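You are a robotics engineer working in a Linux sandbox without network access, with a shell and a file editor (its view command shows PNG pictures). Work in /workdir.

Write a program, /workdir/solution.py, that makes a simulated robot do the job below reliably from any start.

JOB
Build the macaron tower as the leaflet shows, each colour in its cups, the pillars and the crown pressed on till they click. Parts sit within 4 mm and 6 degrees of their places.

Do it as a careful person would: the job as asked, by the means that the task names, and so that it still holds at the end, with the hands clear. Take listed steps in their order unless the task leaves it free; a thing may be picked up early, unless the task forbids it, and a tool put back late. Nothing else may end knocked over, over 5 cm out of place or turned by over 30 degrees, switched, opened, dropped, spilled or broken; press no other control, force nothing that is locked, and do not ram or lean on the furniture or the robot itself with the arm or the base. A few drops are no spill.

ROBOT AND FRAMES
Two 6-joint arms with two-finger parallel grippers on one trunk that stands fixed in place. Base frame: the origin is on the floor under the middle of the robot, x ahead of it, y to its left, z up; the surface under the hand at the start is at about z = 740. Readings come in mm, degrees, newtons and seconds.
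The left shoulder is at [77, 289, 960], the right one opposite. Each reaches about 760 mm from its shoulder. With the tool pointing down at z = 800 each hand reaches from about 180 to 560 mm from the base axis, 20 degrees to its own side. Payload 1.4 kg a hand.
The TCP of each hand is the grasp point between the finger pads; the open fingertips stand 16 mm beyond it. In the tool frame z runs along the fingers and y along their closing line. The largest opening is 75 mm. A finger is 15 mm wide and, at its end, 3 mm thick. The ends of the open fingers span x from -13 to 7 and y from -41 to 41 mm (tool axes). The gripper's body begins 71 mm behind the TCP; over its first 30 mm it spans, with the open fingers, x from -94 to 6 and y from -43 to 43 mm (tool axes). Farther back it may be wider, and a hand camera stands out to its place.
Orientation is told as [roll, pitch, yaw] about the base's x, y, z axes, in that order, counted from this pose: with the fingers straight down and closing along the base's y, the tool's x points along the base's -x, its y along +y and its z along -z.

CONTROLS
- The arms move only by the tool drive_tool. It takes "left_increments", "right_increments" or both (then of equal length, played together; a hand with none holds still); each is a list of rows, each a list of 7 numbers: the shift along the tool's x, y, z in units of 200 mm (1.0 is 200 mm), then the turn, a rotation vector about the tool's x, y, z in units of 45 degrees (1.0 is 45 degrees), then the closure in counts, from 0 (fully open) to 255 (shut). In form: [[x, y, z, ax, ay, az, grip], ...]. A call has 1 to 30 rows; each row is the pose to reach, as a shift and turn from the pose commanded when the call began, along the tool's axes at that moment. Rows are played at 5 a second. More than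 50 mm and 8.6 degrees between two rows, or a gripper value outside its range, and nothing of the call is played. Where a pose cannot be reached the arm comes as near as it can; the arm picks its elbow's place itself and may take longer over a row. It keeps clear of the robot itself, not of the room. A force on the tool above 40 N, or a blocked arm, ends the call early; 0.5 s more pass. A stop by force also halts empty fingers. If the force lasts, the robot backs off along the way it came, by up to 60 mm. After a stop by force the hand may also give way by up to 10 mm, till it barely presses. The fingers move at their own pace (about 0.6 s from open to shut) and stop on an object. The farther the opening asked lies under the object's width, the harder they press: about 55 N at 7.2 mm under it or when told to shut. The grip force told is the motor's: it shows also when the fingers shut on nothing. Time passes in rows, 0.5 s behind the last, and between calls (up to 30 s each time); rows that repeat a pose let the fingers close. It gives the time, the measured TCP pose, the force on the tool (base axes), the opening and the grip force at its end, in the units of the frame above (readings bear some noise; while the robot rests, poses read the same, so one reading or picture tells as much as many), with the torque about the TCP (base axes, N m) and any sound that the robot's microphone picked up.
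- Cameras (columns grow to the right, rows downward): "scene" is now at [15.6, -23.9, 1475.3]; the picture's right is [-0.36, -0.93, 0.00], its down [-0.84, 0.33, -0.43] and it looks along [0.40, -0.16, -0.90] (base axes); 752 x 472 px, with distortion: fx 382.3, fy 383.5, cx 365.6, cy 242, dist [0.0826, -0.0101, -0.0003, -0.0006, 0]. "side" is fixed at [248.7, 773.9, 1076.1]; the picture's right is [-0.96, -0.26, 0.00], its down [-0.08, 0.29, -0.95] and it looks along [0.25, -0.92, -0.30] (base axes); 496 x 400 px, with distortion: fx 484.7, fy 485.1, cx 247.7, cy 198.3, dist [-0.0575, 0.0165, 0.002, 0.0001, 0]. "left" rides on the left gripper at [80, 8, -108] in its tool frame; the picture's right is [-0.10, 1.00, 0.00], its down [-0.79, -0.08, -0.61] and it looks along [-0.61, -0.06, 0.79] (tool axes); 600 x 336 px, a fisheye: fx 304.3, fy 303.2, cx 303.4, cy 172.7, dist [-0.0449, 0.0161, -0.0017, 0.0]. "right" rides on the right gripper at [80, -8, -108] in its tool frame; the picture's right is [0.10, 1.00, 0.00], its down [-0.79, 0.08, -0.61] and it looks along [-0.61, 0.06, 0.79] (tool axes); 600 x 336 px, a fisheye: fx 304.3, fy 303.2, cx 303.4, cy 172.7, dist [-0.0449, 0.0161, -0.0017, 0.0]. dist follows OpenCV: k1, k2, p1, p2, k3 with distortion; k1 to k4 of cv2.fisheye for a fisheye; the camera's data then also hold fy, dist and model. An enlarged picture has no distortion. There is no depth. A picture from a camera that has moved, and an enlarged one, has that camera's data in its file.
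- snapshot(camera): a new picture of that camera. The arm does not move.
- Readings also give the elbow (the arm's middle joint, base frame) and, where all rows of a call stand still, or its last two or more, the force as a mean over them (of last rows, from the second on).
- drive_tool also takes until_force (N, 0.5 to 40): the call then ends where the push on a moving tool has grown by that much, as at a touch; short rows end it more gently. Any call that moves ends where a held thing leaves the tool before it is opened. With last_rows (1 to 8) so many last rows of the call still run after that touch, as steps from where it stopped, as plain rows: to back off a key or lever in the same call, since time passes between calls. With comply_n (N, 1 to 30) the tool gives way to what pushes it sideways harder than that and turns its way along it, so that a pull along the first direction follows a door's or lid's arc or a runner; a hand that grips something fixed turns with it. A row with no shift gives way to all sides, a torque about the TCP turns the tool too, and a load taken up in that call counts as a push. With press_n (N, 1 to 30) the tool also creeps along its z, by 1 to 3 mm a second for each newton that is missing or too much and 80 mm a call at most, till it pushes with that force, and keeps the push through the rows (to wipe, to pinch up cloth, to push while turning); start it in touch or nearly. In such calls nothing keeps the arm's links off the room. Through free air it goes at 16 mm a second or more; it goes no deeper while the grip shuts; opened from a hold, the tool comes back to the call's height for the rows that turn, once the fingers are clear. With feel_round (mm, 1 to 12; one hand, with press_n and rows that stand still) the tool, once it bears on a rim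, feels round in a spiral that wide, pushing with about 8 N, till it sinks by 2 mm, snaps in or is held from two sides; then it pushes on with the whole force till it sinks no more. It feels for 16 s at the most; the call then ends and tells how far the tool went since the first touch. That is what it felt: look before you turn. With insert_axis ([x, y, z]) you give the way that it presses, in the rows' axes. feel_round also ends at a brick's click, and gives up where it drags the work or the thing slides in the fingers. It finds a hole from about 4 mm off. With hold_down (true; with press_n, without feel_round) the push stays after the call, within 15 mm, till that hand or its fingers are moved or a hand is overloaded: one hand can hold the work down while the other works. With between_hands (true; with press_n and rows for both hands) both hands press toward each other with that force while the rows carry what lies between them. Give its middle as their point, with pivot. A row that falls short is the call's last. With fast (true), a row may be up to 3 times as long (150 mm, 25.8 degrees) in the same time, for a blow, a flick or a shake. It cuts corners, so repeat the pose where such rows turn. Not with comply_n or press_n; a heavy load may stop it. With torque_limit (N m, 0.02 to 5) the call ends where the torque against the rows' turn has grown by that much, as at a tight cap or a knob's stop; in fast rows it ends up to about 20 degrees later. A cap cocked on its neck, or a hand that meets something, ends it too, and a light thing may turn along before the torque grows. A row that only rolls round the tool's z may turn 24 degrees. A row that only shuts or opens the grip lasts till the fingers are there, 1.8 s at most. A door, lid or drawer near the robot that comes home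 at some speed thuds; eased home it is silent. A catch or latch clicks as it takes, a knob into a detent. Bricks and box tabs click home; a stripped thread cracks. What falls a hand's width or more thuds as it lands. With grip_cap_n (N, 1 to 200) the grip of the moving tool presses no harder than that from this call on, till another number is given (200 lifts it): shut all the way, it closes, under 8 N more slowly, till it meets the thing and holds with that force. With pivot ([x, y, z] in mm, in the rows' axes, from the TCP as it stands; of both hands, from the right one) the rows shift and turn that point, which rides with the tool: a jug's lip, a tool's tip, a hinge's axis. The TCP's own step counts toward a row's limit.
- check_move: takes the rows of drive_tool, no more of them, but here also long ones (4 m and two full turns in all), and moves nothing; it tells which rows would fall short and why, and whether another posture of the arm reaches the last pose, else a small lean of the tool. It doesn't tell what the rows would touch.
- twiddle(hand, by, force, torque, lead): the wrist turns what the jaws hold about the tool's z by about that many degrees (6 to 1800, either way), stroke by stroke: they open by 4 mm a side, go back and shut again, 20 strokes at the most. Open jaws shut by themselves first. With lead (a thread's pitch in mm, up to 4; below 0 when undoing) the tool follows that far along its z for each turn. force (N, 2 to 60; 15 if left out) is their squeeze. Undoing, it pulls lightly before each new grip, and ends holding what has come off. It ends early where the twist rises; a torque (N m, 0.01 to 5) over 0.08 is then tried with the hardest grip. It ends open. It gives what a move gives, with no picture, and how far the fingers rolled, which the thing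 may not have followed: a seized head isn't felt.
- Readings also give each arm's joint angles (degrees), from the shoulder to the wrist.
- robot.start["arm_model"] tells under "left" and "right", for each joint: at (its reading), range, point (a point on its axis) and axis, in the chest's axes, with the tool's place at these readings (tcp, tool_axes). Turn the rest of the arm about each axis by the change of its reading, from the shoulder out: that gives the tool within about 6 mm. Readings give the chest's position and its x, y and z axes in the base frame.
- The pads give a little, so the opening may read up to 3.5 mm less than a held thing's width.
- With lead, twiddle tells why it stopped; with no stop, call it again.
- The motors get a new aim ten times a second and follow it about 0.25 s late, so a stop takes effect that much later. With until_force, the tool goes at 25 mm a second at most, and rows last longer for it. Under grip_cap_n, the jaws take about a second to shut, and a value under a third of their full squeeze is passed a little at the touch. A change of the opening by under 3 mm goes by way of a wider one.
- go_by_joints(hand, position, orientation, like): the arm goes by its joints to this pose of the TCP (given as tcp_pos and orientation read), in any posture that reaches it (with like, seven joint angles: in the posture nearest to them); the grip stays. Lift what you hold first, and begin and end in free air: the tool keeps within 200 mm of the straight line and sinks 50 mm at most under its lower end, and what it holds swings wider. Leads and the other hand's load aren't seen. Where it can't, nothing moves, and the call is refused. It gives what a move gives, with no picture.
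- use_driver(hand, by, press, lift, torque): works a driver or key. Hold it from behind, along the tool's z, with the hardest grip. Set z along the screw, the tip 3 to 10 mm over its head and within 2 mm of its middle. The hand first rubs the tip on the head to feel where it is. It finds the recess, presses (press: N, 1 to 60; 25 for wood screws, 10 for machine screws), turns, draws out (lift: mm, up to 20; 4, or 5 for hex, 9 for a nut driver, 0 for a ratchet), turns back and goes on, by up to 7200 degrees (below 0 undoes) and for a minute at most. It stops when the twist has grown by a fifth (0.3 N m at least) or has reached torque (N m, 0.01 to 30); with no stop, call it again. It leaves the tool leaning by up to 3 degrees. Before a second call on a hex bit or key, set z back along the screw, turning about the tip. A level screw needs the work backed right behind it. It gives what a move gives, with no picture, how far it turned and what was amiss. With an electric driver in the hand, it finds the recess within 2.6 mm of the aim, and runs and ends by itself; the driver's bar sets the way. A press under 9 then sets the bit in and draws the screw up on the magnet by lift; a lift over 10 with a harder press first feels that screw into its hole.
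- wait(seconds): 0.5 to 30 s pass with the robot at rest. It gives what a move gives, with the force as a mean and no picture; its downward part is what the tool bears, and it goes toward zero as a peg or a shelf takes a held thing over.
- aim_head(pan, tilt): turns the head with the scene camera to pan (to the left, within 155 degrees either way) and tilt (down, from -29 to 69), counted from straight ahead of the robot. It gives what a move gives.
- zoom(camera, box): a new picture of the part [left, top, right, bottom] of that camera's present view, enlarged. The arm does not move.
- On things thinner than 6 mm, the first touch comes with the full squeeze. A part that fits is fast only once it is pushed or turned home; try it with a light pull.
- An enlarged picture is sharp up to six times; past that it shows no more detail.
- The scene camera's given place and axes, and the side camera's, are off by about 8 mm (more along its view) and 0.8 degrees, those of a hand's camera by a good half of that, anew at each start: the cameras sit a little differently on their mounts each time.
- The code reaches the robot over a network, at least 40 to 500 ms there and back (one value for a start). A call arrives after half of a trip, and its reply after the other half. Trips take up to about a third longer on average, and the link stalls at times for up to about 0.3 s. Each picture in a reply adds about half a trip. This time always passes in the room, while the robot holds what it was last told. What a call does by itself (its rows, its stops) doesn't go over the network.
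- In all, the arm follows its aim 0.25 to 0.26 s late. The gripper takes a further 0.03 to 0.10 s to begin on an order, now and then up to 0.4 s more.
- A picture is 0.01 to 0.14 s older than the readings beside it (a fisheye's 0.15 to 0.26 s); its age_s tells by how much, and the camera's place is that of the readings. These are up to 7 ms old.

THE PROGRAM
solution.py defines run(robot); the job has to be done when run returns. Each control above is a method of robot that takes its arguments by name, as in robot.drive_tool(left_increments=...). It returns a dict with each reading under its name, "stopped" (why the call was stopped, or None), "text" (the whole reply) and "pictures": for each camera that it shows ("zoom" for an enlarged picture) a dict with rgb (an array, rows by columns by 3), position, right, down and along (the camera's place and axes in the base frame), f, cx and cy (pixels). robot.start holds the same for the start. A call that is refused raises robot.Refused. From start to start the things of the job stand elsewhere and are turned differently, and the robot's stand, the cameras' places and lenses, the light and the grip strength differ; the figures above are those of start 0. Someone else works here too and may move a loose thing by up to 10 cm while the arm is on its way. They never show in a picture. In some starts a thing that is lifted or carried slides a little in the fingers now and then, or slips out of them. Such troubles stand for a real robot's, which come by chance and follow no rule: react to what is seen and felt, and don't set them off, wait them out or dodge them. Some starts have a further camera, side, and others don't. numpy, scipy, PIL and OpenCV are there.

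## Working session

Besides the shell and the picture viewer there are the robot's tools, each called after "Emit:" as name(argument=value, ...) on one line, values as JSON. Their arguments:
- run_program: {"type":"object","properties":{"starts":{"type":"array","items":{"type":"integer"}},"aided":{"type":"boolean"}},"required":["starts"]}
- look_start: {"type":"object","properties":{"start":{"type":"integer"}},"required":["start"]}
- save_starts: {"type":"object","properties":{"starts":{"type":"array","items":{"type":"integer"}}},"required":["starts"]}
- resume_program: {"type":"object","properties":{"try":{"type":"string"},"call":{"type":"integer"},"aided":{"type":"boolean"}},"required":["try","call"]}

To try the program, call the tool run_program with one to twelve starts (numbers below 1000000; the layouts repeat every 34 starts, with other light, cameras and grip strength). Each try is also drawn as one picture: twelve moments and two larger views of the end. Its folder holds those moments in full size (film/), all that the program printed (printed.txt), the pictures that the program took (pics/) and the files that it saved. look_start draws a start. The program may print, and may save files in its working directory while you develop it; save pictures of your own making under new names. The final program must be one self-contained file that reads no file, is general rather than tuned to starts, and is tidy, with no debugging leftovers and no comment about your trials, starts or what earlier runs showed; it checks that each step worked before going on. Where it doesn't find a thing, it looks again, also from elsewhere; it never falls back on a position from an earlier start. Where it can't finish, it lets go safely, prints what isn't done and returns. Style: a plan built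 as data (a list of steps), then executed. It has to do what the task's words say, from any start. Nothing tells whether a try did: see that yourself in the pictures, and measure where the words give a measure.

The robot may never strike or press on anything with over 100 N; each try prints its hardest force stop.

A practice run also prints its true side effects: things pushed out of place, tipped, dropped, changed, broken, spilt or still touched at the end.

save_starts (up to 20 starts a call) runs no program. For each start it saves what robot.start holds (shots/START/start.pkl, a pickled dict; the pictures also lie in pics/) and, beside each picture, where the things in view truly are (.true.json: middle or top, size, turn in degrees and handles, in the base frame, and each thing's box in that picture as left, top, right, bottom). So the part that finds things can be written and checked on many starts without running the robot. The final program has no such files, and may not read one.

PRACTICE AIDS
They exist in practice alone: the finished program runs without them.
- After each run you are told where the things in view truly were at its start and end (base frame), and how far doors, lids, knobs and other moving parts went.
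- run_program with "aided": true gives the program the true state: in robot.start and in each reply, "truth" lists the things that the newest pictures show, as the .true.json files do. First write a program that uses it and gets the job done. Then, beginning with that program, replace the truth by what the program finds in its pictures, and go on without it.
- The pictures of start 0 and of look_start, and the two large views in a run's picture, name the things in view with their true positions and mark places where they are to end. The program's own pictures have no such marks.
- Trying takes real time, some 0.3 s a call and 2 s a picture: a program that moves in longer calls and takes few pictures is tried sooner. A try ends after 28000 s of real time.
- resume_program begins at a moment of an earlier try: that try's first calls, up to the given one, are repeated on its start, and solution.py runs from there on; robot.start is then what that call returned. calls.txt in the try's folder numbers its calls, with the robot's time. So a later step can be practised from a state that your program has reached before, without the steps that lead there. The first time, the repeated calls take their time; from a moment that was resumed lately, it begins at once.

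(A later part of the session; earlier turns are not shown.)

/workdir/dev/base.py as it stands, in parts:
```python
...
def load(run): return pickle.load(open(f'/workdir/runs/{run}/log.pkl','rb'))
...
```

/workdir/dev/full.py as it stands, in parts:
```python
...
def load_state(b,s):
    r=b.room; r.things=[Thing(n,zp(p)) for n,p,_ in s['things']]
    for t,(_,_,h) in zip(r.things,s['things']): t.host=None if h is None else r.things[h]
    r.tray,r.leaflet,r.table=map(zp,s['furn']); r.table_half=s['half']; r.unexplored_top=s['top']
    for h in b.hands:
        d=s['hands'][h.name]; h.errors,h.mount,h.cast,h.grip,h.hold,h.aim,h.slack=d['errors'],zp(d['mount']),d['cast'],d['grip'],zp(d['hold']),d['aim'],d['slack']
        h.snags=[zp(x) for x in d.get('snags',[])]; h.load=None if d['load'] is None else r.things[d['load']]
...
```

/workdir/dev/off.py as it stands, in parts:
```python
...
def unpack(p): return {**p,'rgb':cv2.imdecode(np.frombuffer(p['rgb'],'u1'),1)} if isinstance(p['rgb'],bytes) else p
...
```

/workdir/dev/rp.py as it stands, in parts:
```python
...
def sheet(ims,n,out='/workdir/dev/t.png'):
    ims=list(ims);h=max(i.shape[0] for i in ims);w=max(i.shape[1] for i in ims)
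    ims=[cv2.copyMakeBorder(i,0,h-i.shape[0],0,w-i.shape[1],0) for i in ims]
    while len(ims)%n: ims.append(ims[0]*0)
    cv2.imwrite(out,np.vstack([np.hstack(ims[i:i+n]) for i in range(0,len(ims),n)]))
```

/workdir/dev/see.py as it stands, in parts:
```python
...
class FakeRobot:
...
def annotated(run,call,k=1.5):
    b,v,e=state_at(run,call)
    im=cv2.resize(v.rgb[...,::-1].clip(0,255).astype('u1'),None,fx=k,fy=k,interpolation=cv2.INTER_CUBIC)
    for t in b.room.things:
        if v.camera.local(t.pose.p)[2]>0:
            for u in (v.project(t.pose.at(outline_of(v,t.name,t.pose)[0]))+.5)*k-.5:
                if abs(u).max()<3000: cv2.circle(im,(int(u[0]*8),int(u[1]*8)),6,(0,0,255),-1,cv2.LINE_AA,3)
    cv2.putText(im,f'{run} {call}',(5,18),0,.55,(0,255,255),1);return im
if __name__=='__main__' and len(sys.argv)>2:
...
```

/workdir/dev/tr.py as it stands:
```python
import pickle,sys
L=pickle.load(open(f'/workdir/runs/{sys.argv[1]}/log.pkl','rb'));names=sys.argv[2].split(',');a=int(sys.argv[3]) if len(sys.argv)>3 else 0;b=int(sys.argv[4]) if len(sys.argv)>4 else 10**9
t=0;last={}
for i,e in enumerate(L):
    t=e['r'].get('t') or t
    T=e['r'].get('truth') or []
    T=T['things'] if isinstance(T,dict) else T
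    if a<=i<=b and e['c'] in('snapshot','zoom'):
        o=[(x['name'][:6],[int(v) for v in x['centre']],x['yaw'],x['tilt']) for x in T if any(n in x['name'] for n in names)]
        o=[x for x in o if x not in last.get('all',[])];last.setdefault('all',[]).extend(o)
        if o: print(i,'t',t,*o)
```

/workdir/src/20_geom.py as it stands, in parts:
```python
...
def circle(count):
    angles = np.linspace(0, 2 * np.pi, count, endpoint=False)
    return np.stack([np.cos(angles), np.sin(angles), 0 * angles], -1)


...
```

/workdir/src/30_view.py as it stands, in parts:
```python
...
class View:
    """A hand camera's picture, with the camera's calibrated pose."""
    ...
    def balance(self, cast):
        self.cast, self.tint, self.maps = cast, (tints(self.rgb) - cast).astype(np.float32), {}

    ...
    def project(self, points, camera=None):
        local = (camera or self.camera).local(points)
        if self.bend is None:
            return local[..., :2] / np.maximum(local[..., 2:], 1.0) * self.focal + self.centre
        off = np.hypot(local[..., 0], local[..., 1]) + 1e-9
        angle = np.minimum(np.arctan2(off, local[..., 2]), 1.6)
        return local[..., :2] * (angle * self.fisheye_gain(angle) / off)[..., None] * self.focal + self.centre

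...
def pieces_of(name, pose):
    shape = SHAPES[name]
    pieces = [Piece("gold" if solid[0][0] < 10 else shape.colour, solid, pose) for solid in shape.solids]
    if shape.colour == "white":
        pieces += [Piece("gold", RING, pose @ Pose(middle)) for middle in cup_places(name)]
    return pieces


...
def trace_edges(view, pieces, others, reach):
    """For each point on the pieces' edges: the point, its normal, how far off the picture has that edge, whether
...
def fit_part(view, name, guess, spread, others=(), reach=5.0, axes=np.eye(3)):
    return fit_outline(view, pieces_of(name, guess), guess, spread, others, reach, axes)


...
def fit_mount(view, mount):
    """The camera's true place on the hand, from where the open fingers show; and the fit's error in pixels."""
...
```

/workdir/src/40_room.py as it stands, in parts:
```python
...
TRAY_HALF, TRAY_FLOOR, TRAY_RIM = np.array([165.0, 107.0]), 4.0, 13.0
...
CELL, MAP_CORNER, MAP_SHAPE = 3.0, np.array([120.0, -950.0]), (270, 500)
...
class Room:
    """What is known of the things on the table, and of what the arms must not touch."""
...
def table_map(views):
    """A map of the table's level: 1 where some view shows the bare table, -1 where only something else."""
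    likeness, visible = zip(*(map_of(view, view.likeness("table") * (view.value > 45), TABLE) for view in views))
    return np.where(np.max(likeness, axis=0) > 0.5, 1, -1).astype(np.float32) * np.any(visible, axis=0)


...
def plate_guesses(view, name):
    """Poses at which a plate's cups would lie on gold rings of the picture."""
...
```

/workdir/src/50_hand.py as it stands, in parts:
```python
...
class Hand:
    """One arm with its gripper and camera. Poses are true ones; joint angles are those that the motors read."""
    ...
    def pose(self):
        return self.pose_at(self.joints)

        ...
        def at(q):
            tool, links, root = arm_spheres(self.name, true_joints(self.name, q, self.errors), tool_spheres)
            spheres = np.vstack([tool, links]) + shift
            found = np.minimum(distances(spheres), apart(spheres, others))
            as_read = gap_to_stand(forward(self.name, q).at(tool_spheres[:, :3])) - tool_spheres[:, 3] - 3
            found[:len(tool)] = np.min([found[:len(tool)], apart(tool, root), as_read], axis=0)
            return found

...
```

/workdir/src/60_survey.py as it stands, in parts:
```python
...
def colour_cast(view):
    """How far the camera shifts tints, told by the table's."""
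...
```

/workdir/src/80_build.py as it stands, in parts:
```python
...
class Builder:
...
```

View /workdir/dev/t1.png

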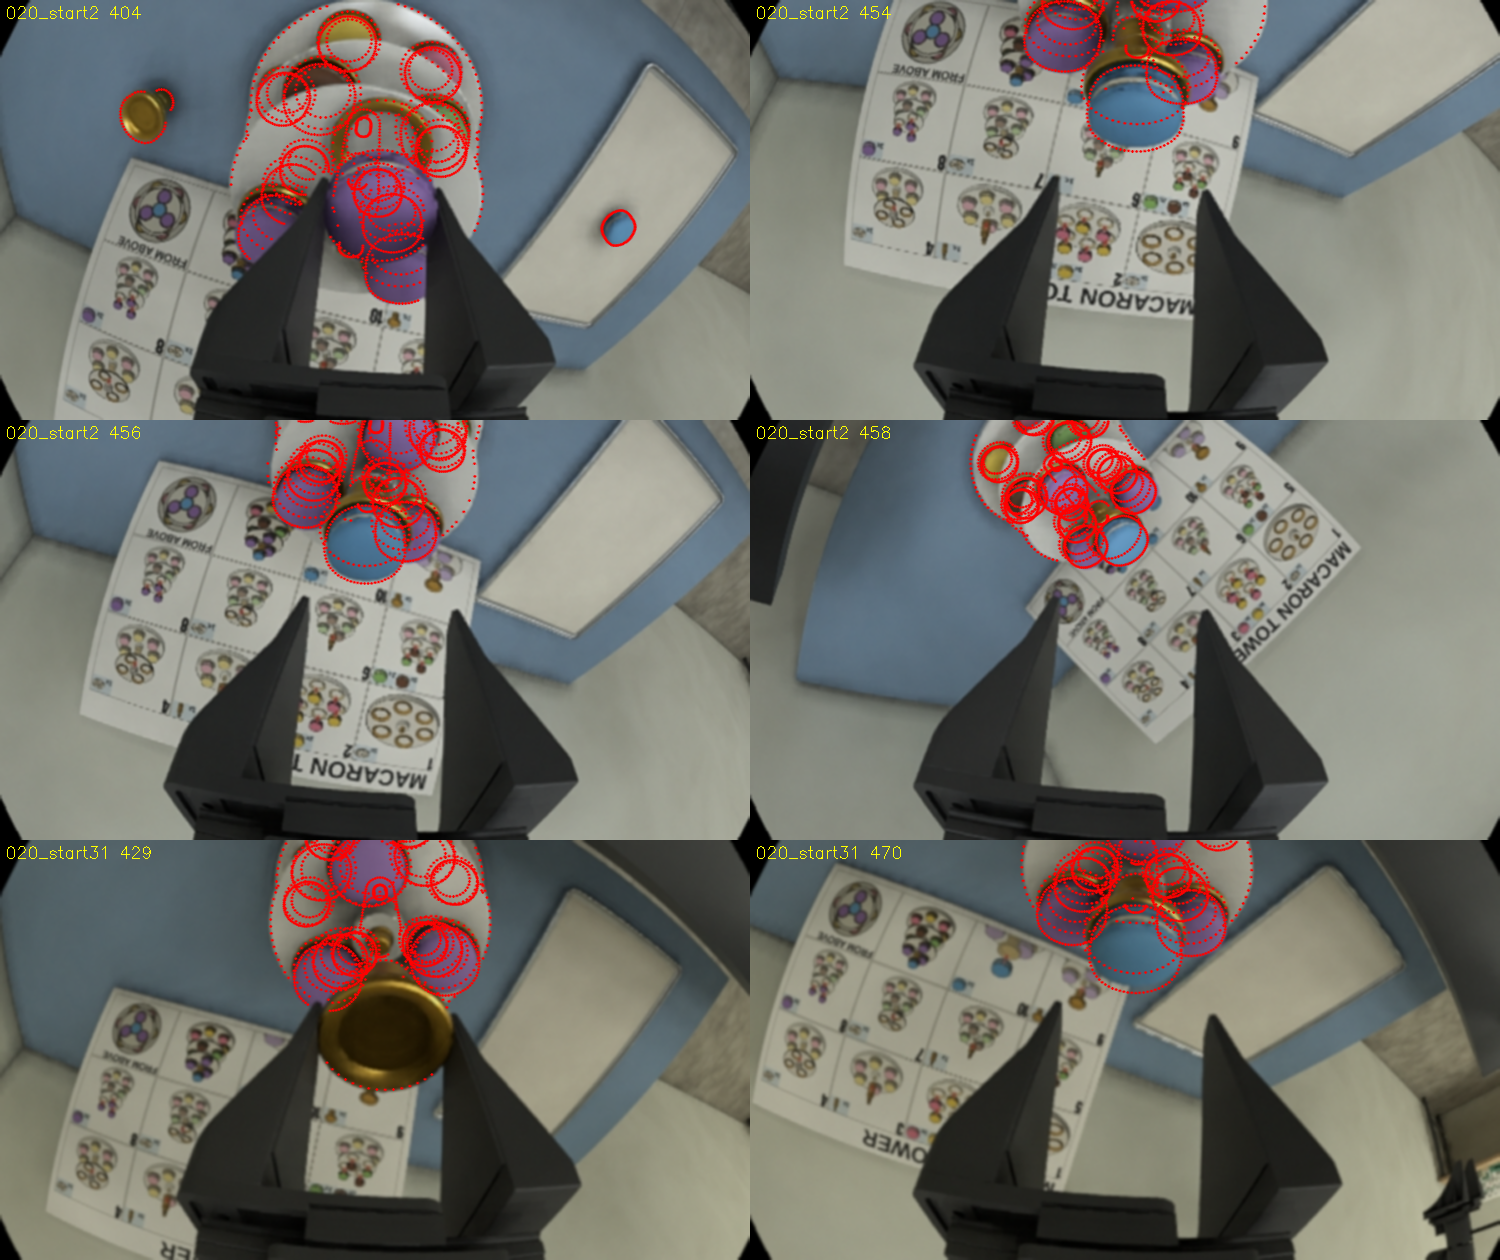

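View /workdir/dev/t2.png

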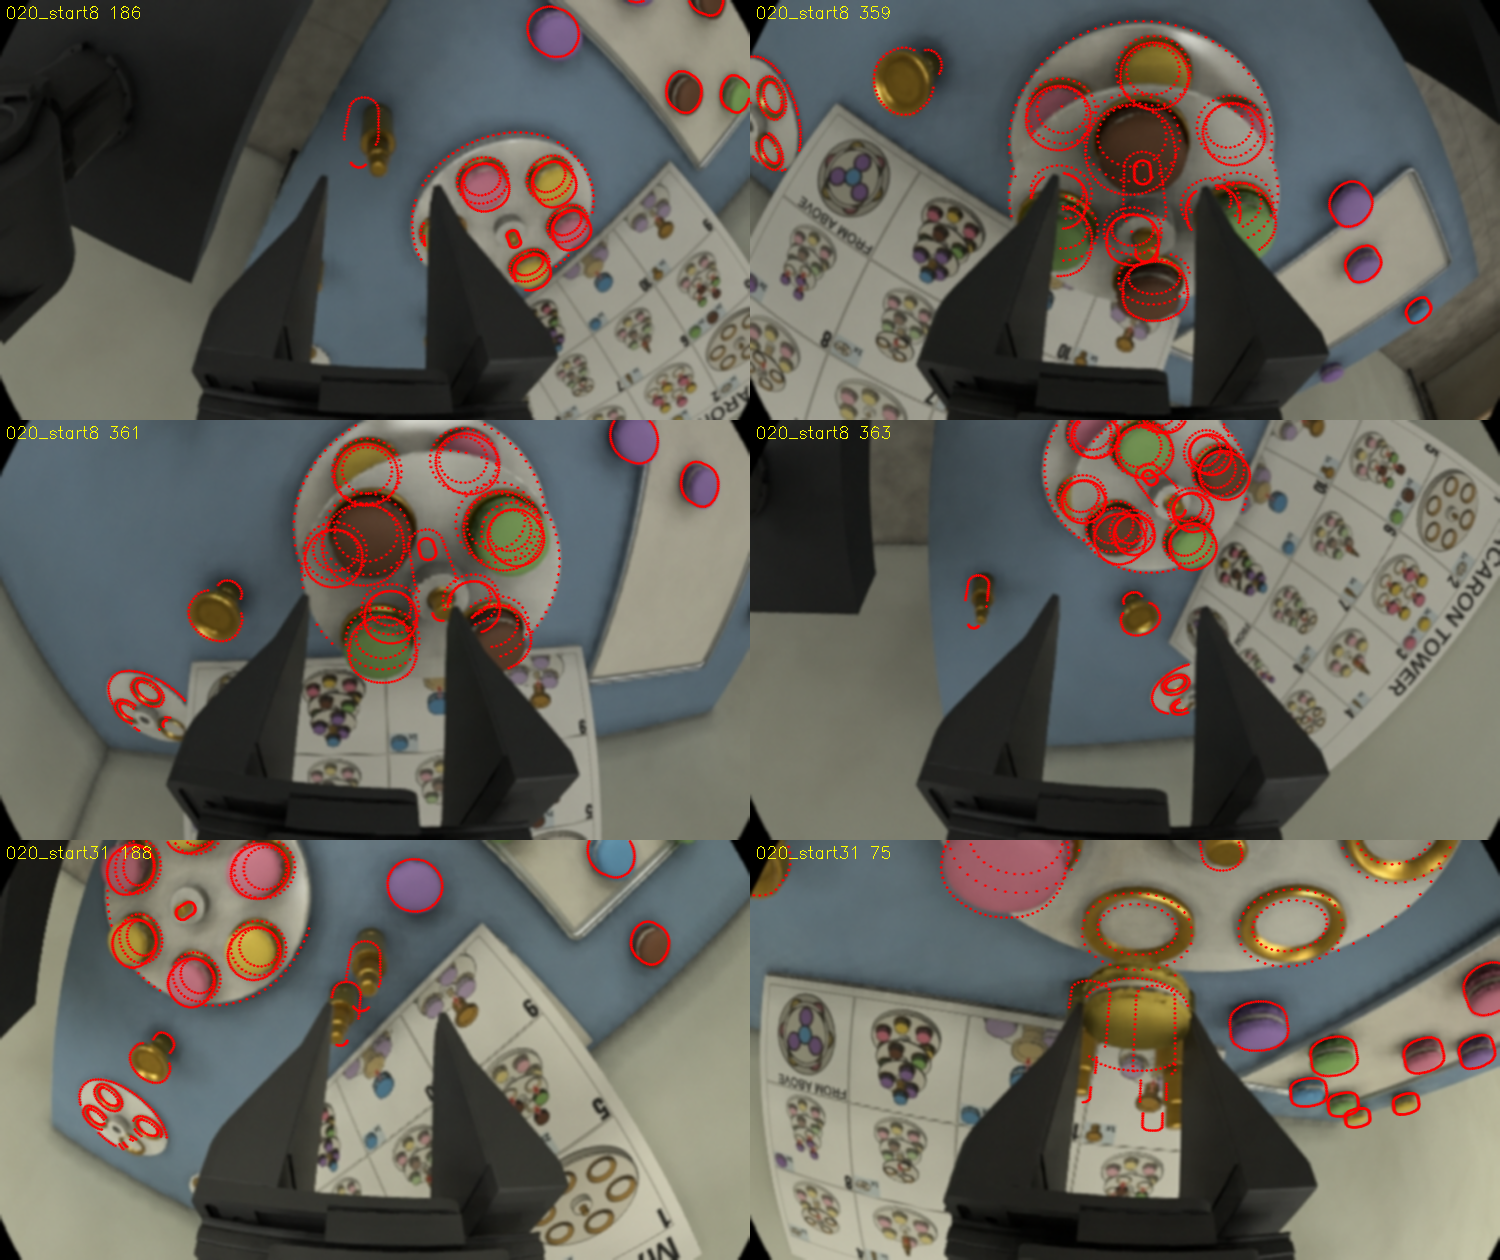

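```bash
cd /workdir; sed -n '/STEP 8/,/STEP 9/p' runs/020_start8/notes.txt | cut -c1-330; cat runs/020_start4/notes.txt; grep -B6 -A2 "something is under" runs/020_start1/notes.txt | cut -c1-150
```

```text
[267] STEP 8 ('fill', 'green', 'large tier', 45) t 522.2
[267]  take green [550.2 -13.1 742.5] right lean 30 cost 5.7 -> [ 452.3 -344.6  830.1]
[268]   jaw 55.0 [ 0.  -0.9 -0.3]
[270]   located green [-2.8  1.7  1.3  0.4]
[275]   settled 4 [-1.  -2.1 -0.4]
[276]   touch [-0.  -1.4  0.   0.1 -0.2 -0.1] F [-1.2 -0.4  0.8]
[277]   jaw 0 [-0.9 -1.3 -1.6]
[278]   >> {} stopped in row 7 (right hand): the held thing left the tool; the commanded pose is now the measured one at [542.8 -16.9 816.1] F [ 0.2  0.4 -0.1]
[278]   !! TROUBLE in take : the right hand was stopped: stopped in row 7 (right hand): the held thing left the tool; the commanded pose is now the measured one
[279]   jaw 40 [-0.7 -0.5 -3.5]
[279]  take green [598.4 160.1 738.3] left lean 20 cost 6.9 -> [327.  20. 744.]
[282]   located green [ 1.  -2.7 -0.3  0. ]
[283]   settled 0 [-1.4  1.1 -0.7]
[284]   touch [ 0.5  1.2 -0.6  0.4 -0.1  0.2] F [-2.5  1.6  0.6]
[285]   jaw 0 [-1.2  2.8 -0.9]
[286]   held w 40.0 off [ 1.8 -0.6  1.6]
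[288]   load [-0.6 -0.2 -0.2 -0.1  1.2  0.1]
[289]   settled 0 [ 0.6  1.5 -0.2]
[290]   touch [-0.6  0.4  3.2  0.3  0.1 -0.2] F [-0.3  0.8  3.9]
[291]   touch [-0.4  0.3  6.2  0.2  0.  -0.2] F [-0.1  1.5  6.5]
[292]   jaw 55.0 [0.8 0.1 0.9]
[293]  take green [326.6  20.4 745.9] right lean 0 cost 0.2 -> [ 452.3 -344.6  830.1]
[295]   jaw 55.0 [ 0.7  0.4 -0.3]
[297]   located green [-1.1  0.5  4.3  0. ]
[299]   settled 1 [ 0.2 -0.9  0.2]
[300]   touch [-1.6 -0.8 -1.8 -0.4  0.4 -0. ] F [-0.3 -0.3  0.8]
[301]   jaw 0 [ 0.6 -0.3  0.2]
[302]   held w 40.0 off [0.  1.7 1.6]
[304]   load [-0.3  0.2 -1.2  0.  -0.3  0. ]
[304]   tower large tier [ 0.4  1.  -0.7  0.1] z0 2.9 twist -0.2 
[305]   settled 0 [ 0.1  0.  -0.1]
[306]   touch [ 0.8 -1.   0.9 -0.3 -0.  -0.1] F [1.6 0.  2.3]
[307]   settled 0 [ 0.5 -0.7 -0.3]
[308]   touch [ 1.3 -0.8 -0.3  0.  -0.3 -0.1] F [ 2.3 -0.7  2.9]
[309]   settled 0 [-0.3  1.2 -1.3]
[310]   touch [-0.1 -0.4  0.9  0.2 -0.   0.1] F [-1.1  1.3  1.5]
[311]   jaw 55.0 [-0.   0.9  1. ]
[313]   tower large tier [-1.2  0.7  0.6  0.3] z0 3.5 twist 0.1 
[313]   VERDICT green [ -0.2   0.1   0.2 -14.9] 0.83 60
[313] STEP 9 ('fill', 'brown', 'large tier', 135) t 616.8
Traceback (most recent call last):
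  File "solution.py", line 1797, in run
    try: main(REC)
         ~~~~^^^^^
  File "solution.py", line 1857, in main
    else: b.build()
          ~~~~~~~^^
  File "solution.py", line 1743, in build
    survey(self.room, {hand.name: hand for hand in self.hands})
    ~~~~~~^^^^^^^^^^^^^^^^^^^^^^^^^^^^^^^^^^^^^^^^^^^^^^^^^^^^^
  File "solution.py", line 1354, in survey
    prepare(hand, sightings, views)
    ~~~~~~~^^^^^^^^^^^^^^^^^^^^^^^^
  File "solution.py", line 1328, in prepare
    raise Trouble("the base is not to be seen")
<run_path>.Trouble: the base is not to be seen
[112]   load [-2.4 -0.3 -0.3 -0.   1.4  0.1]
[113]   settled 0 [ 0.4 -0.1 -0.8]
[114]   touch [ 2.7 -3.9  6.5 -1.4 -0.9 -0. ] F [-0.2  1.1  3.5]
[116]   settled 1 [-0.9  0.  -0.5]
[117]   touch [ 2.6 -2.8  6.5 -1.  -0.7  0.1] F [-1.4  1.5  2.5]
[118]   touch [ 5.  -6.5 12.7 -2.2 -1.5 -0. ] F [-2.1  1.8  4.6]
[118]   !! TROUBLE in attempt : something is under the left hand
[121]   load [-0.4 -0.   0.9  0.   0.7 -0.1]
[122]   settled 0 [-0.4  0.   1.2]
--
[307]   settled 4 [ 3.4 -4.   4. ]
[308]   touch [  9.3 -10.1  11.7  -2.4  -2.4  -0. ] F [-5.4  5.4 15.1]
[313]   settled 4 [ 3.3 -2.4  3.2]
[314]   touch [ 2.3 -4.3 11.4 -1.2 -1.2 -0.2] F [-2.7  3.  18. ]
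[319]   settled 4 [ 3.5 -2.8  2.9]
[320]   touch [ 2.7 -4.3 11.4 -1.2 -1.1 -0.1] F [-1.7  2.4 14.9]
[320]   !! TROUBLE in attempt : something is under the left hand
[323]   load [-0.3 -0.1  0.2 -0.1  2.4  0.2]
[326]   settled 2 [ 0.2  0.6 -2.1]
--
[439]   touch [-1.1  1.3  0.1 -0.1 -0.1 -0.1] F [-0.2  0.3  0.7]
[440]   jaw 0 [0.  0.3 0.1]
[441]   held w 39.5 off [ 0.4 -1.7 -0.2]
[443]   load [-0.  -0.5  0.5 -0.1  0.2  0. ]
[444]   settled 0 [0.6 0.6 2.3]
[445]   touch [ 0.1  0.1 10.9  0.1 -0.1 -0.1] F [-0.8  0.3  8.5]
[445]   !! TROUBLE in attempt : something is under the left hand
[448]   load [-0.2 -0.2  0.8 -0.1  0.6  0. ]
[450]   settled 1 [ 1.1 -1.  -0.4]
--
[473]   touch [ 0.2 -1.2 -0.3 -0.2  0.1  0.1] F [-1.2  0.4  0.7]
[474]   jaw 0 [-0.1 -0.1 -0.1]
[475]   held w 39.7 off [-0.4  0.1  0.4]
[477]   load [-0.3 -0.1 -0.7 -0.  -0.4  0. ]
[478]   settled 0 [-0.3  0.3  3.3]
[479]   touch [ 0.2  0.4 11.5 -0.1 -0.1 -0.1] F [-2.   1.1  9.4]
[479]   !! TROUBLE in attempt : something is under the left hand
[483]   load [-0.1 -0.1  0.2 -0.   0.   0. ]
[484]   settled 0 [-0.8  0.1  1.4]
```

```bash
cd /workdir; sed -n '/^\[43[2-9]\]/,/^\[46[0-9]\]/p' runs/020_start1/notes.txt | cut -c1-150 | head -40; python dev/see.py 020_start1 112 306 443 448; cp dev/t.png dev/t1.png; cat > dev/d1.py <<'E'
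exec(open('/workdir/dev/off.py').read())
L=load('020_start4');ims=[]
for i,e in enumerate(L):
    if e['c'] in('snapshot','zoom'): print(i,e['c'],e['k']);ims.append(unpack(pic(e))['rgb'][...,::-1])
sheet(ims[-6:],3,'/workdir/dev/t2.png')
E
python dev/d1.py
```

```text
[436]   located purple [-0.5 -1.6 -0.4  0. ]
[438]   settled 1 [ 0.5  0.8 -0.1]
[439]   touch [-1.1  1.3  0.1 -0.1 -0.1 -0.1] F [-0.2  0.3  0.7]
[440]   jaw 0 [0.  0.3 0.1]
[441]   held w 39.5 off [ 0.4 -1.7 -0.2]
[443]   load [-0.  -0.5  0.5 -0.1  0.2  0. ]
[444]   settled 0 [0.6 0.6 2.3]
[445]   touch [ 0.1  0.1 10.9  0.1 -0.1 -0.1] F [-0.8  0.3  8.5]
[445]   !! TROUBLE in attempt : something is under the left hand
[448]   load [-0.2 -0.2  0.8 -0.1  0.6  0. ]
[450]   settled 1 [ 1.1 -1.  -0.4]
[451]   touch [ 1.9 -1.   1.  -0.5 -0.4  0. ] F [-0.4  0.3  2.6]
[452]   jaw 55.0 [ 0.6 -1.   0.1]
[453]  take purple [329.1 -65.2 740. ] right lean 10 cost 2.0 -> [ 484.  -169.8  887.4]
[457]   located purple [ 1.  -1.3  0.9 -0. ]
[458]   settled 0 [0.1 0.2 0.6]
[459]   touch [-0.4 -1.  -0.5 -0.1  0.1  0.3] F [0.2 1.1 1. ]
[460]   jaw 0 [ 1.6 -0.5  0.1]
3 zoom {'camera': 'right', 'box': [170, 60, 430, 320]}
4 snapshot {'camera': 'right'}
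6 snapshot {'camera': 'right'}
8 snapshot {'camera': 'right'}Traceback (most recent call last):
  File "/workdir/dev/see.py", line 26, in <module>
    else: ims.append(annotated(run,int(a),1.25))
                     ~~~~~~~~~^^^^^^^^^^^^^^^^^
  File "/workdir/dev/see.py", line 15, in annotated
    b,v,e=state_at(run,call)
          ~~~~~~~~^^^^^^^^^^
  File "/workdir/dev/see.py", line 9, in state_at
    L,V=_L[run];s=V[call];b=Builder(FakeRobot(dict(s['readings'])));load_state(b,s)
                  ~^^^^^^
KeyError: 306
```

View /workdir/dev/t1.png

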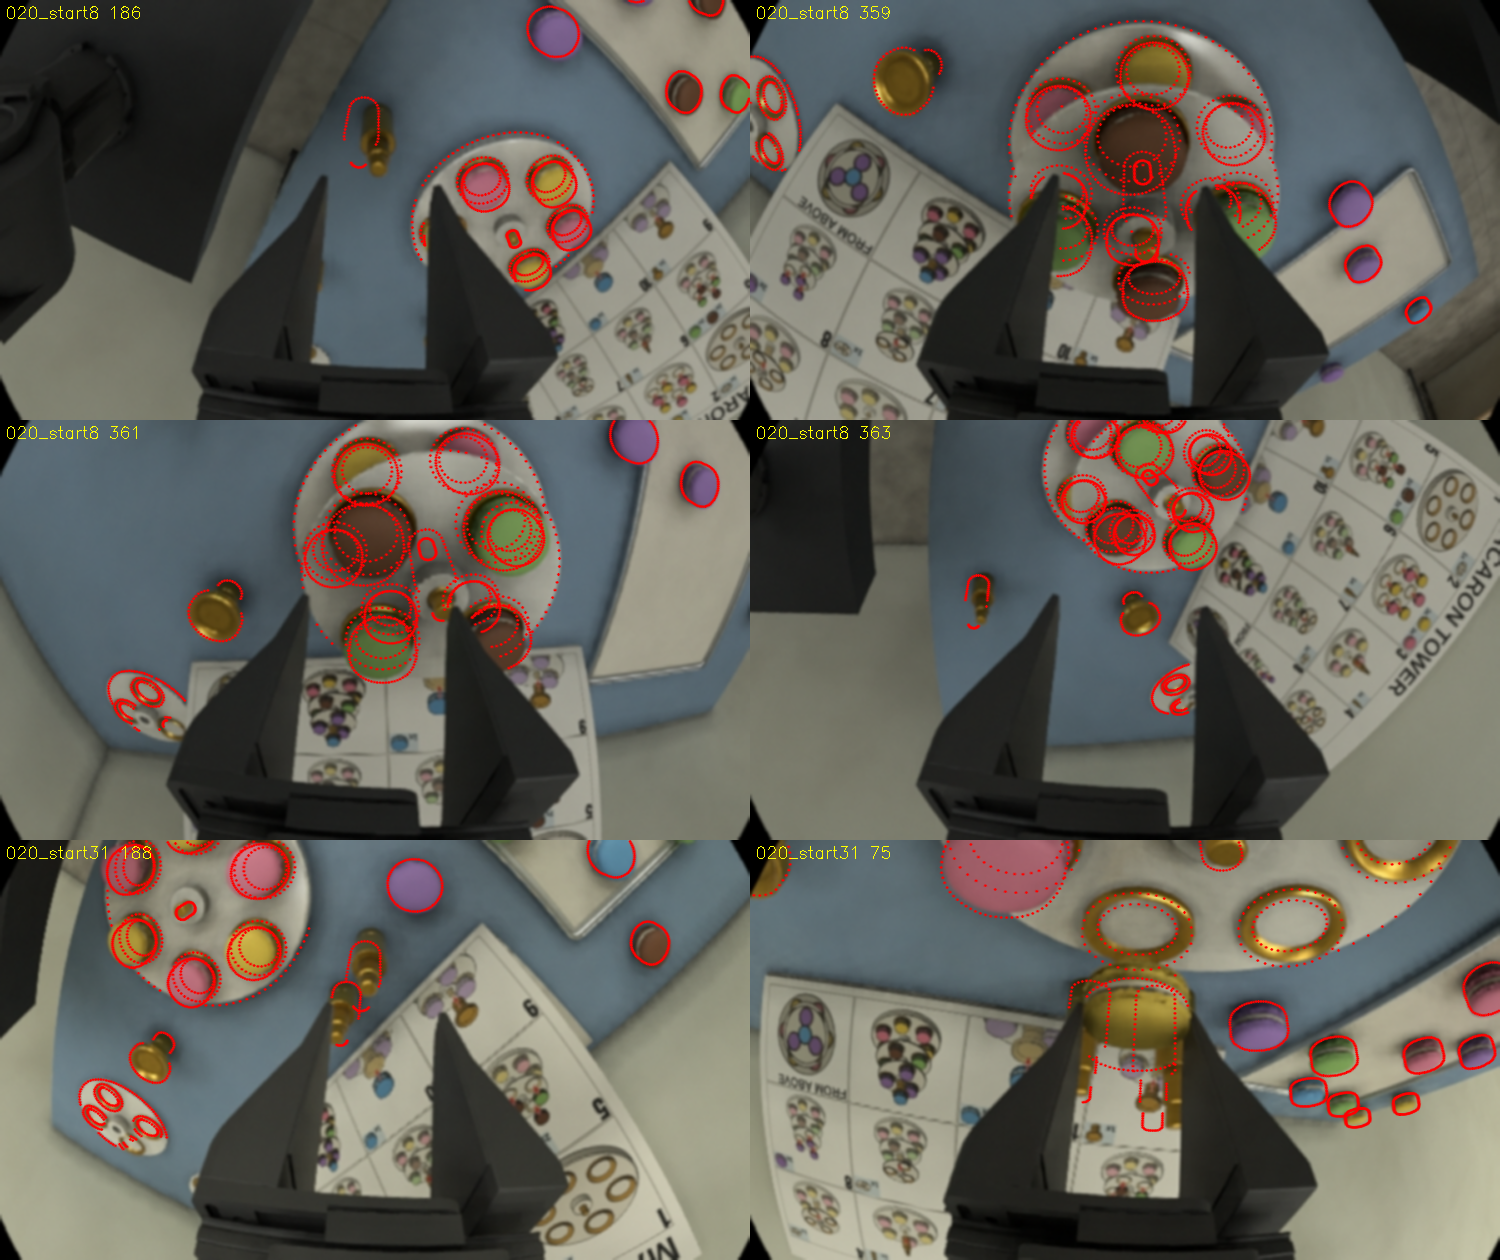

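View /workdir/dev/t2.png

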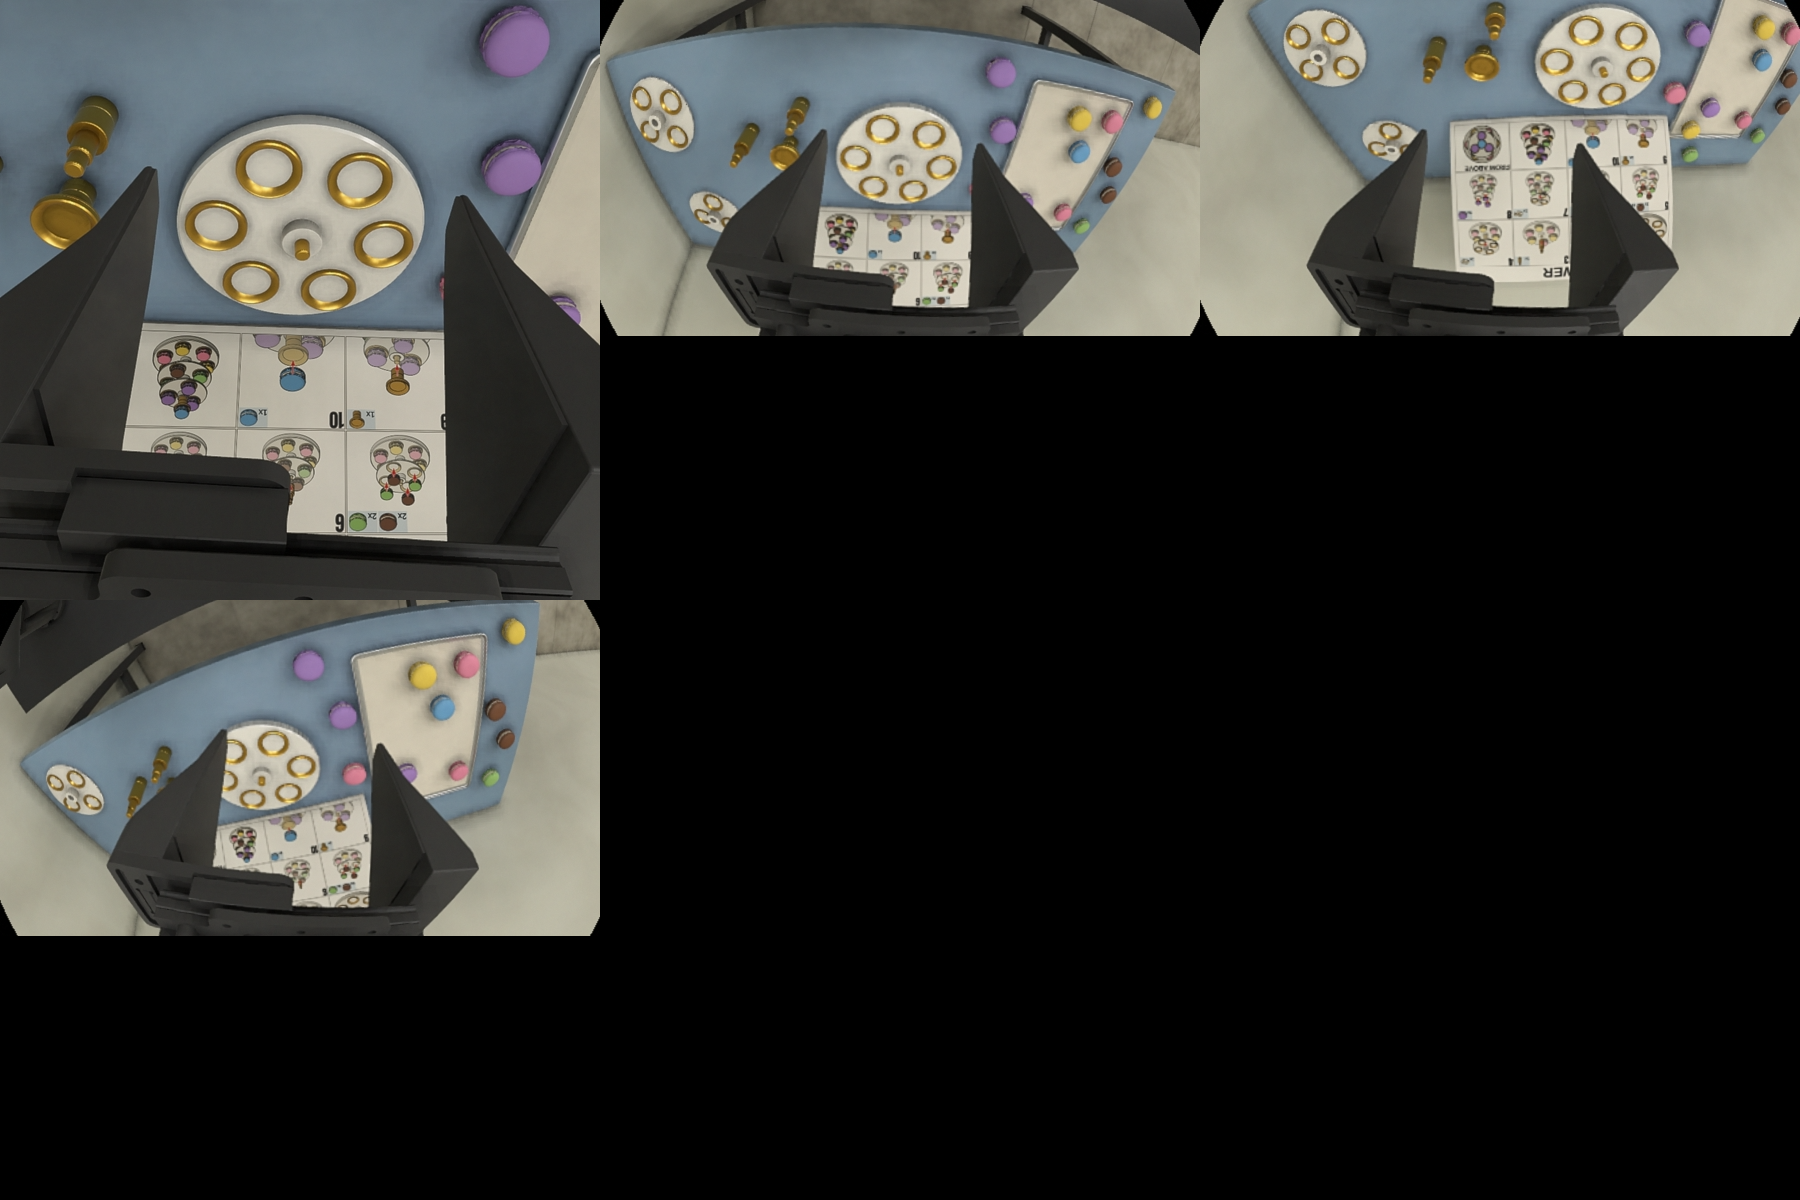

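```bash
cd /workdir; cat > dev/d1.py <<'E'
exec(open('/workdir/dev/off.py').read())
L=load('020_start4');rd=dict(L[0]['r']);room=Room();h=Hand(None,'right',rd,room)
for i,e in enumerate(L[1:],1):
    rd.update({k:v for k,v in e['r'].items() if k.startswith(('left_','right_'))})
    if e['c']=='zoom': h.mount,err=fit_mount(View(unpack(pic(e)),h),h.mount);print(err)
    if e['c']=='snapshot':
        v=View(unpack(pic(e)),h);h.cast=h.cast+colour_cast(v);v.balance(h.cast);print('cast',h.cast)
        for g in plate_guesses(v,'base'):
            f=fit_part(v,'base',g,[30,30,30,9,9,9],reach=5.0);print(i,g.p,g.tilt,'->',f.pose.p,f.pose.tilt,f.share,f.seen,f.count)
            if i==4:
                P=pieces_of('base',f.pose)
                for p in P:
                    r=trace_edges(v,[p],[q for q in P if q is not p],2.0) if p.colour!='white' or p.radius>50 else None
                    if r: print(p.colour,p.radius,len(r[0]),r[3].sum(),r[4].sum(),np.median(r[2][r[4]]) if r[4].any() else 0)
E
python dev/d1.py; grep -n "take\|!!" runs/020_start1/notes.txt | sed -n 1,60p | cut -c1-130 | grep -B1 '!!'
```

```text
0.5078927002180105
cast [ 0.01 -0.02]
4 [ 443.13 -220.13  712.78] 4.282883365436736 -> [ 443.23 -220.31  714.06] 5.091464869765223 0.9644670050761421 0.36685288640595903 190
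white 99 81 81 81 -0.036423290713295774
gold 5.6 48 48 48 -0.5860746440935392
gold 23.7 68 68 68 0.06271818547089231
gold 23.7 68 0 0 0
gold 23.7 68 0 0 0
gold 23.7 68 0 0 0
gold 23.7 68 0 0 0
gold 23.7 68 0 0 0
4 [ 443.17 -220.13  712.73] 4.2723721924351645 -> [ 443.21 -220.31  714.07] 5.078933588573518 0.9644670050761421 0.36685288640595903 190
white 99 81 81 81 -0.05128057697728579
gold 5.6 48 48 48 -0.5889494836346968
gold 23.7 68 0 0 0
gold 23.7 68 68 68 0.06494415181752018
gold 23.7 68 0 0 0
gold 23.7 68 0 0 0
gold 23.7 68 0 0 0
gold 23.7 68 0 0 0
cast [ 0.01 -0.02]
6 [ 433.68 -204.89  709.61] 3.7855416849423866 -> [ 433.73 -204.03  710.45] 5.4148677313694416 0.979381443298969 0.36329588014981273 190
6 [ 433.37 -205.02  710.06] 3.8598827155403024 -> [ 433.74 -204.03  710.41] 5.396219475642125 0.979381443298969 0.36329588014981273 190
cast [ 0.01 -0.02]
8 [ 458.77 -234.35  725.1 ] 3.4916465472811806 -> [ 458.73 -234.73  727.51] 5.366988437164729 0.9642857142857143 0.328125 162
8 [ 458.59 -234.29  725.3 ] 3.5177895007628415 -> [ 458.69 -234.72  727.54] 5.341989182816655 0.9642857142857143 0.328125 162
59:[101]  take pink [698.8  41.4 739.3] left lean 50 cost 24.2 -> [327. -64. 740.]
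73:[118]   !! TROUBLE in attempt : something is under the left hand
--
221:[287]  take brown [664.1 257.8 739.7] left lean 30 cost 9.6 -> [299.  48. 740.]
235:[320]   !! TROUBLE in attempt : something is under the left hand
--
324:[431]  take purple [372.5 231.3 742.3] left lean 0 cost 4.9 -> [299.  48. 740.]
333:[445]   !! TROUBLE in attempt : something is under the left hand
--
352:[468]  take purple [457.2 269.8 740.6] left lean 0 cost 3.3 -> [299.  48. 740.]
361:[479]   !! TROUBLE in attempt : something is under the left hand
366:[487]  take purple [328.2 -62.9 741.5] right lean 0 cost 0.9 -> [ 419.1 -206.3  887.1]
382:[509]   !! TROUBLE in attempt : the purple is not to be seen in its place
384:[531]   !! TROUBLE in search : the purple is not to be seen
386:[553]   !! TROUBLE in search : the purple is not to be seen
388:[575]   !! TROUBLE in search : the purple is not to be seen
390:[597]   !! TROUBLE in search : the purple is not to be seen
```

```bash
cd /workdir; python - <<'E'
s=open('dev/see.py').read()
s=s.replace("    cv2.putText(im,f'{run} {call}'","""    r=b.room;sq=np.array([(1,1),(1,-1),(-1,-1),(-1,1),(1,1)])
    for P,half,z in ((r.tray,TRAY_HALF,TRAY_RIM),(r.table,r.table_half,0)):
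        if P is not None:
            pts=P.at(np.c_[np.vstack([np.linspace(a,c,40) for a,c in zip(sq,sq[1:])])*half,np.full(160,z)])
            for u in (v.project(pts)+.5)*k-.5:
                if abs(u).max()<3000: cv2.circle(im,(int(u[0]*8),int(u[1]*8)),8,(0,200,0),-1,cv2.LINE_AA,3)
    cv2.putText(im,f'{run} {call}'""")
open('dev/see.py','w').write(s)
E
python dev/see.py 020_start1 112 443
```

```text
(no output)
```

View /workdir/dev/t.png

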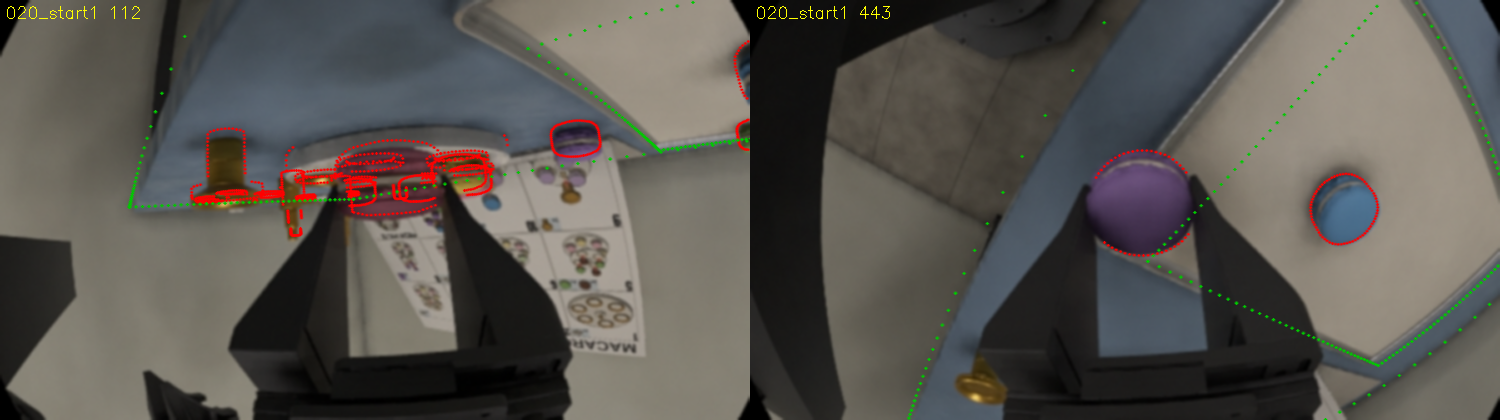

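```bash
cd /workdir; ls runs | tr '\n' ' '; cat > dev/d2.py <<'E'
exec(open('/workdir/dev/see.py').read().split("if __name__")[0])
def survey_views(run):
    L=load(run);S=pickle.load(open(f'/workdir/runs/{run}/states.pkl','rb'));c0=min(S);s=S[c0]
    rd=dict(L[0]['r']);b=Builder(FakeRobot(rd));load_state(b,s);rd=b.hands[0].readings;V=[]
    for i,e in enumerate(L[1:c0+1],1):
        rd.update({k:v for k,v in e['r'].items() if k.startswith(('left_','right_'))})
        if e['c']=='snapshot': V.append(View(unpack(pic(e)),[h for h in b.hands if h.name==e['k']['camera']][0]))
    return b,V
if __name__=='__main__':
  ims=[]
  for run in sys.argv[1:]:
    b,V=survey_views(run);ch=table_map(V);im=cv2.cvtColor(((ch+1)*127).astype('u1'),cv2.COLOR_GRAY2BGR)
    P=b.room.tray.at(np.c_[np.array([(1,1),(1,-1),(-1,-1),(-1,1)])*TRAY_HALF,np.zeros(4)])[:,:2]
    cv2.polylines(im,[np.round((P-MAP_CORNER)/CELL)[:,::-1].astype(np.int32)],True,(0,0,255),1);ims.append(im[::-1,::-1].copy())
  sheet(ims,3)
E
python dev/d2.py 020_start{0,1,2,8,31}
```

```text
003_start0 004_start0 005_start11 006_start0 007_start0 008_start0 009_start0 010_start0 010_start1 010_start4 011_start0 011_start31 012_start24 012_start31 013_start31 014_start31 015_start0 015_start31 016_start0 016_start31 017_start0 017_start14 017_start31 018_start0 019_start31 020_start0 020_start1 020_start2 020_start31 020_start4 020_start8 
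```

View /workdir/dev/t.png

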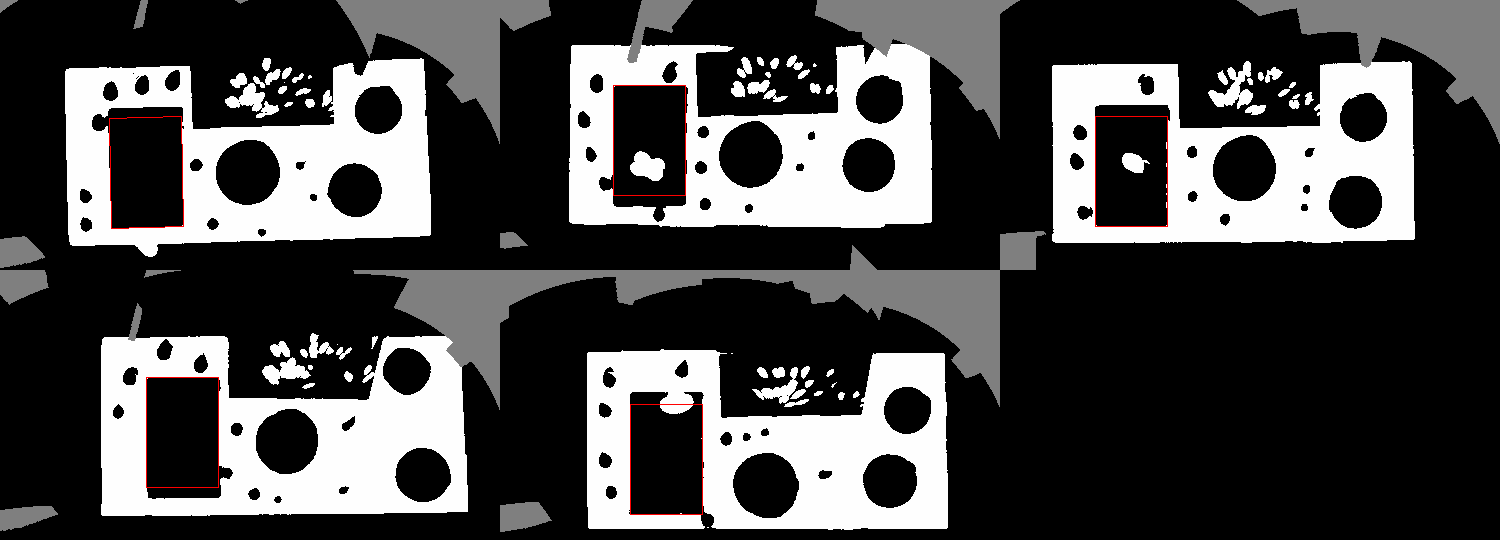

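```bash
cd /workdir; cat > dev/fin.py <<'E'
# final truth of an aided try: offsets of each macaron from its cup, tilts, twists
import pickle,sys,numpy as np
def last_truth(run):
    L=pickle.load(open(f'/workdir/runs/{run}/log.pkl','rb'));T=None
    for e in L:
        t=e['r'].get('truth')
        if t: T=t['things'] if isinstance(t,dict) else t; yield T
for run in sys.argv[1:]:
    seen={}
    for T in last_truth(run):
        for x in T: seen[x.get('id') or x['name']+str(np.round(np.array(x['centre'])/30))]=x
    print(run);print(T[0])
    break
E
python dev/fin.py 020_start8; python dev/tr.py 020_start8 base,large 2>&1| tail; grep -E "tower large" runs/020_start8/notes.txt; cat runs/020_start8/printed.txt | head
```

```text
020_start8
{'name': 'tower base', 'centre': [421.0, -312.0, 762.0], 'size': [198.0, 198.0, 44.0], 'yaw': -86.0, 'tilt': 0, 'foot_top_z': [740.0, 784.0]}
3 t 4.0 ('tower ', [421, -312, 762], -86.0, 0) ('large ', [320, -712, 751], 117.0, 0)
261 t 510.9 ('large ', [422, -314, 892], 94.0, 0)
267 t 522.2 ('large ', [422, -312, 833], 94.0, 0)
313 t 616.8 ('large ', [421, -312, 833], 94.0, 0)
359 t 702.9 ('large ', [422, -312, 833], 88.0, 0)
[267]   tower large tier [ 1.6 -0.6  0.4 -0.4] z0 3.6 twist -0.4 
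[304]   tower large tier [ 0.4  1.  -0.7  0.1] z0 2.9 twist -0.2 
[313]   tower large tier [-1.2  0.7  0.6  0.3] z0 3.5 twist 0.1 
[322]   tower large tier [ 0.6 -1.6  0.3 -0.4] z0 3.8 twist -0.3 
[327]   tower large tier [-0.6  0.3  0.2  0.2] z0 4.1 twist -0.1 
[337]   tower large tier [-1.7 -0.8 -3.1 -0.5] z0 1.0 twist -0.6 
[342]   tower large tier [-0.1  0.2  0.6 -0.5] z0 1.6 twist -1.1 
[344]   tower large tier [1.5 1.8 1.4 0.5] z0 3.0 twist -0.6 
[354]   tower large tier [ 0.2 -2.7 -0.1 -0.6] z0 2.9 twist -1.2 
[359]   tower large tier [ 0.  0.  0. -0.] z0 2.9 twist -1.2 NOT SEEN
[361]   tower large tier [-0.2  0.7 -0.1 -5.1] z0 2.8 twist -6.2 
[363]   tower large tier [-0.7  0.9 -1.9  0. ] z0 0.9 twist -6.2 
EXC Trouble('the brown is not to be seen')
calls 474 wall 1240 in robot 1191
```

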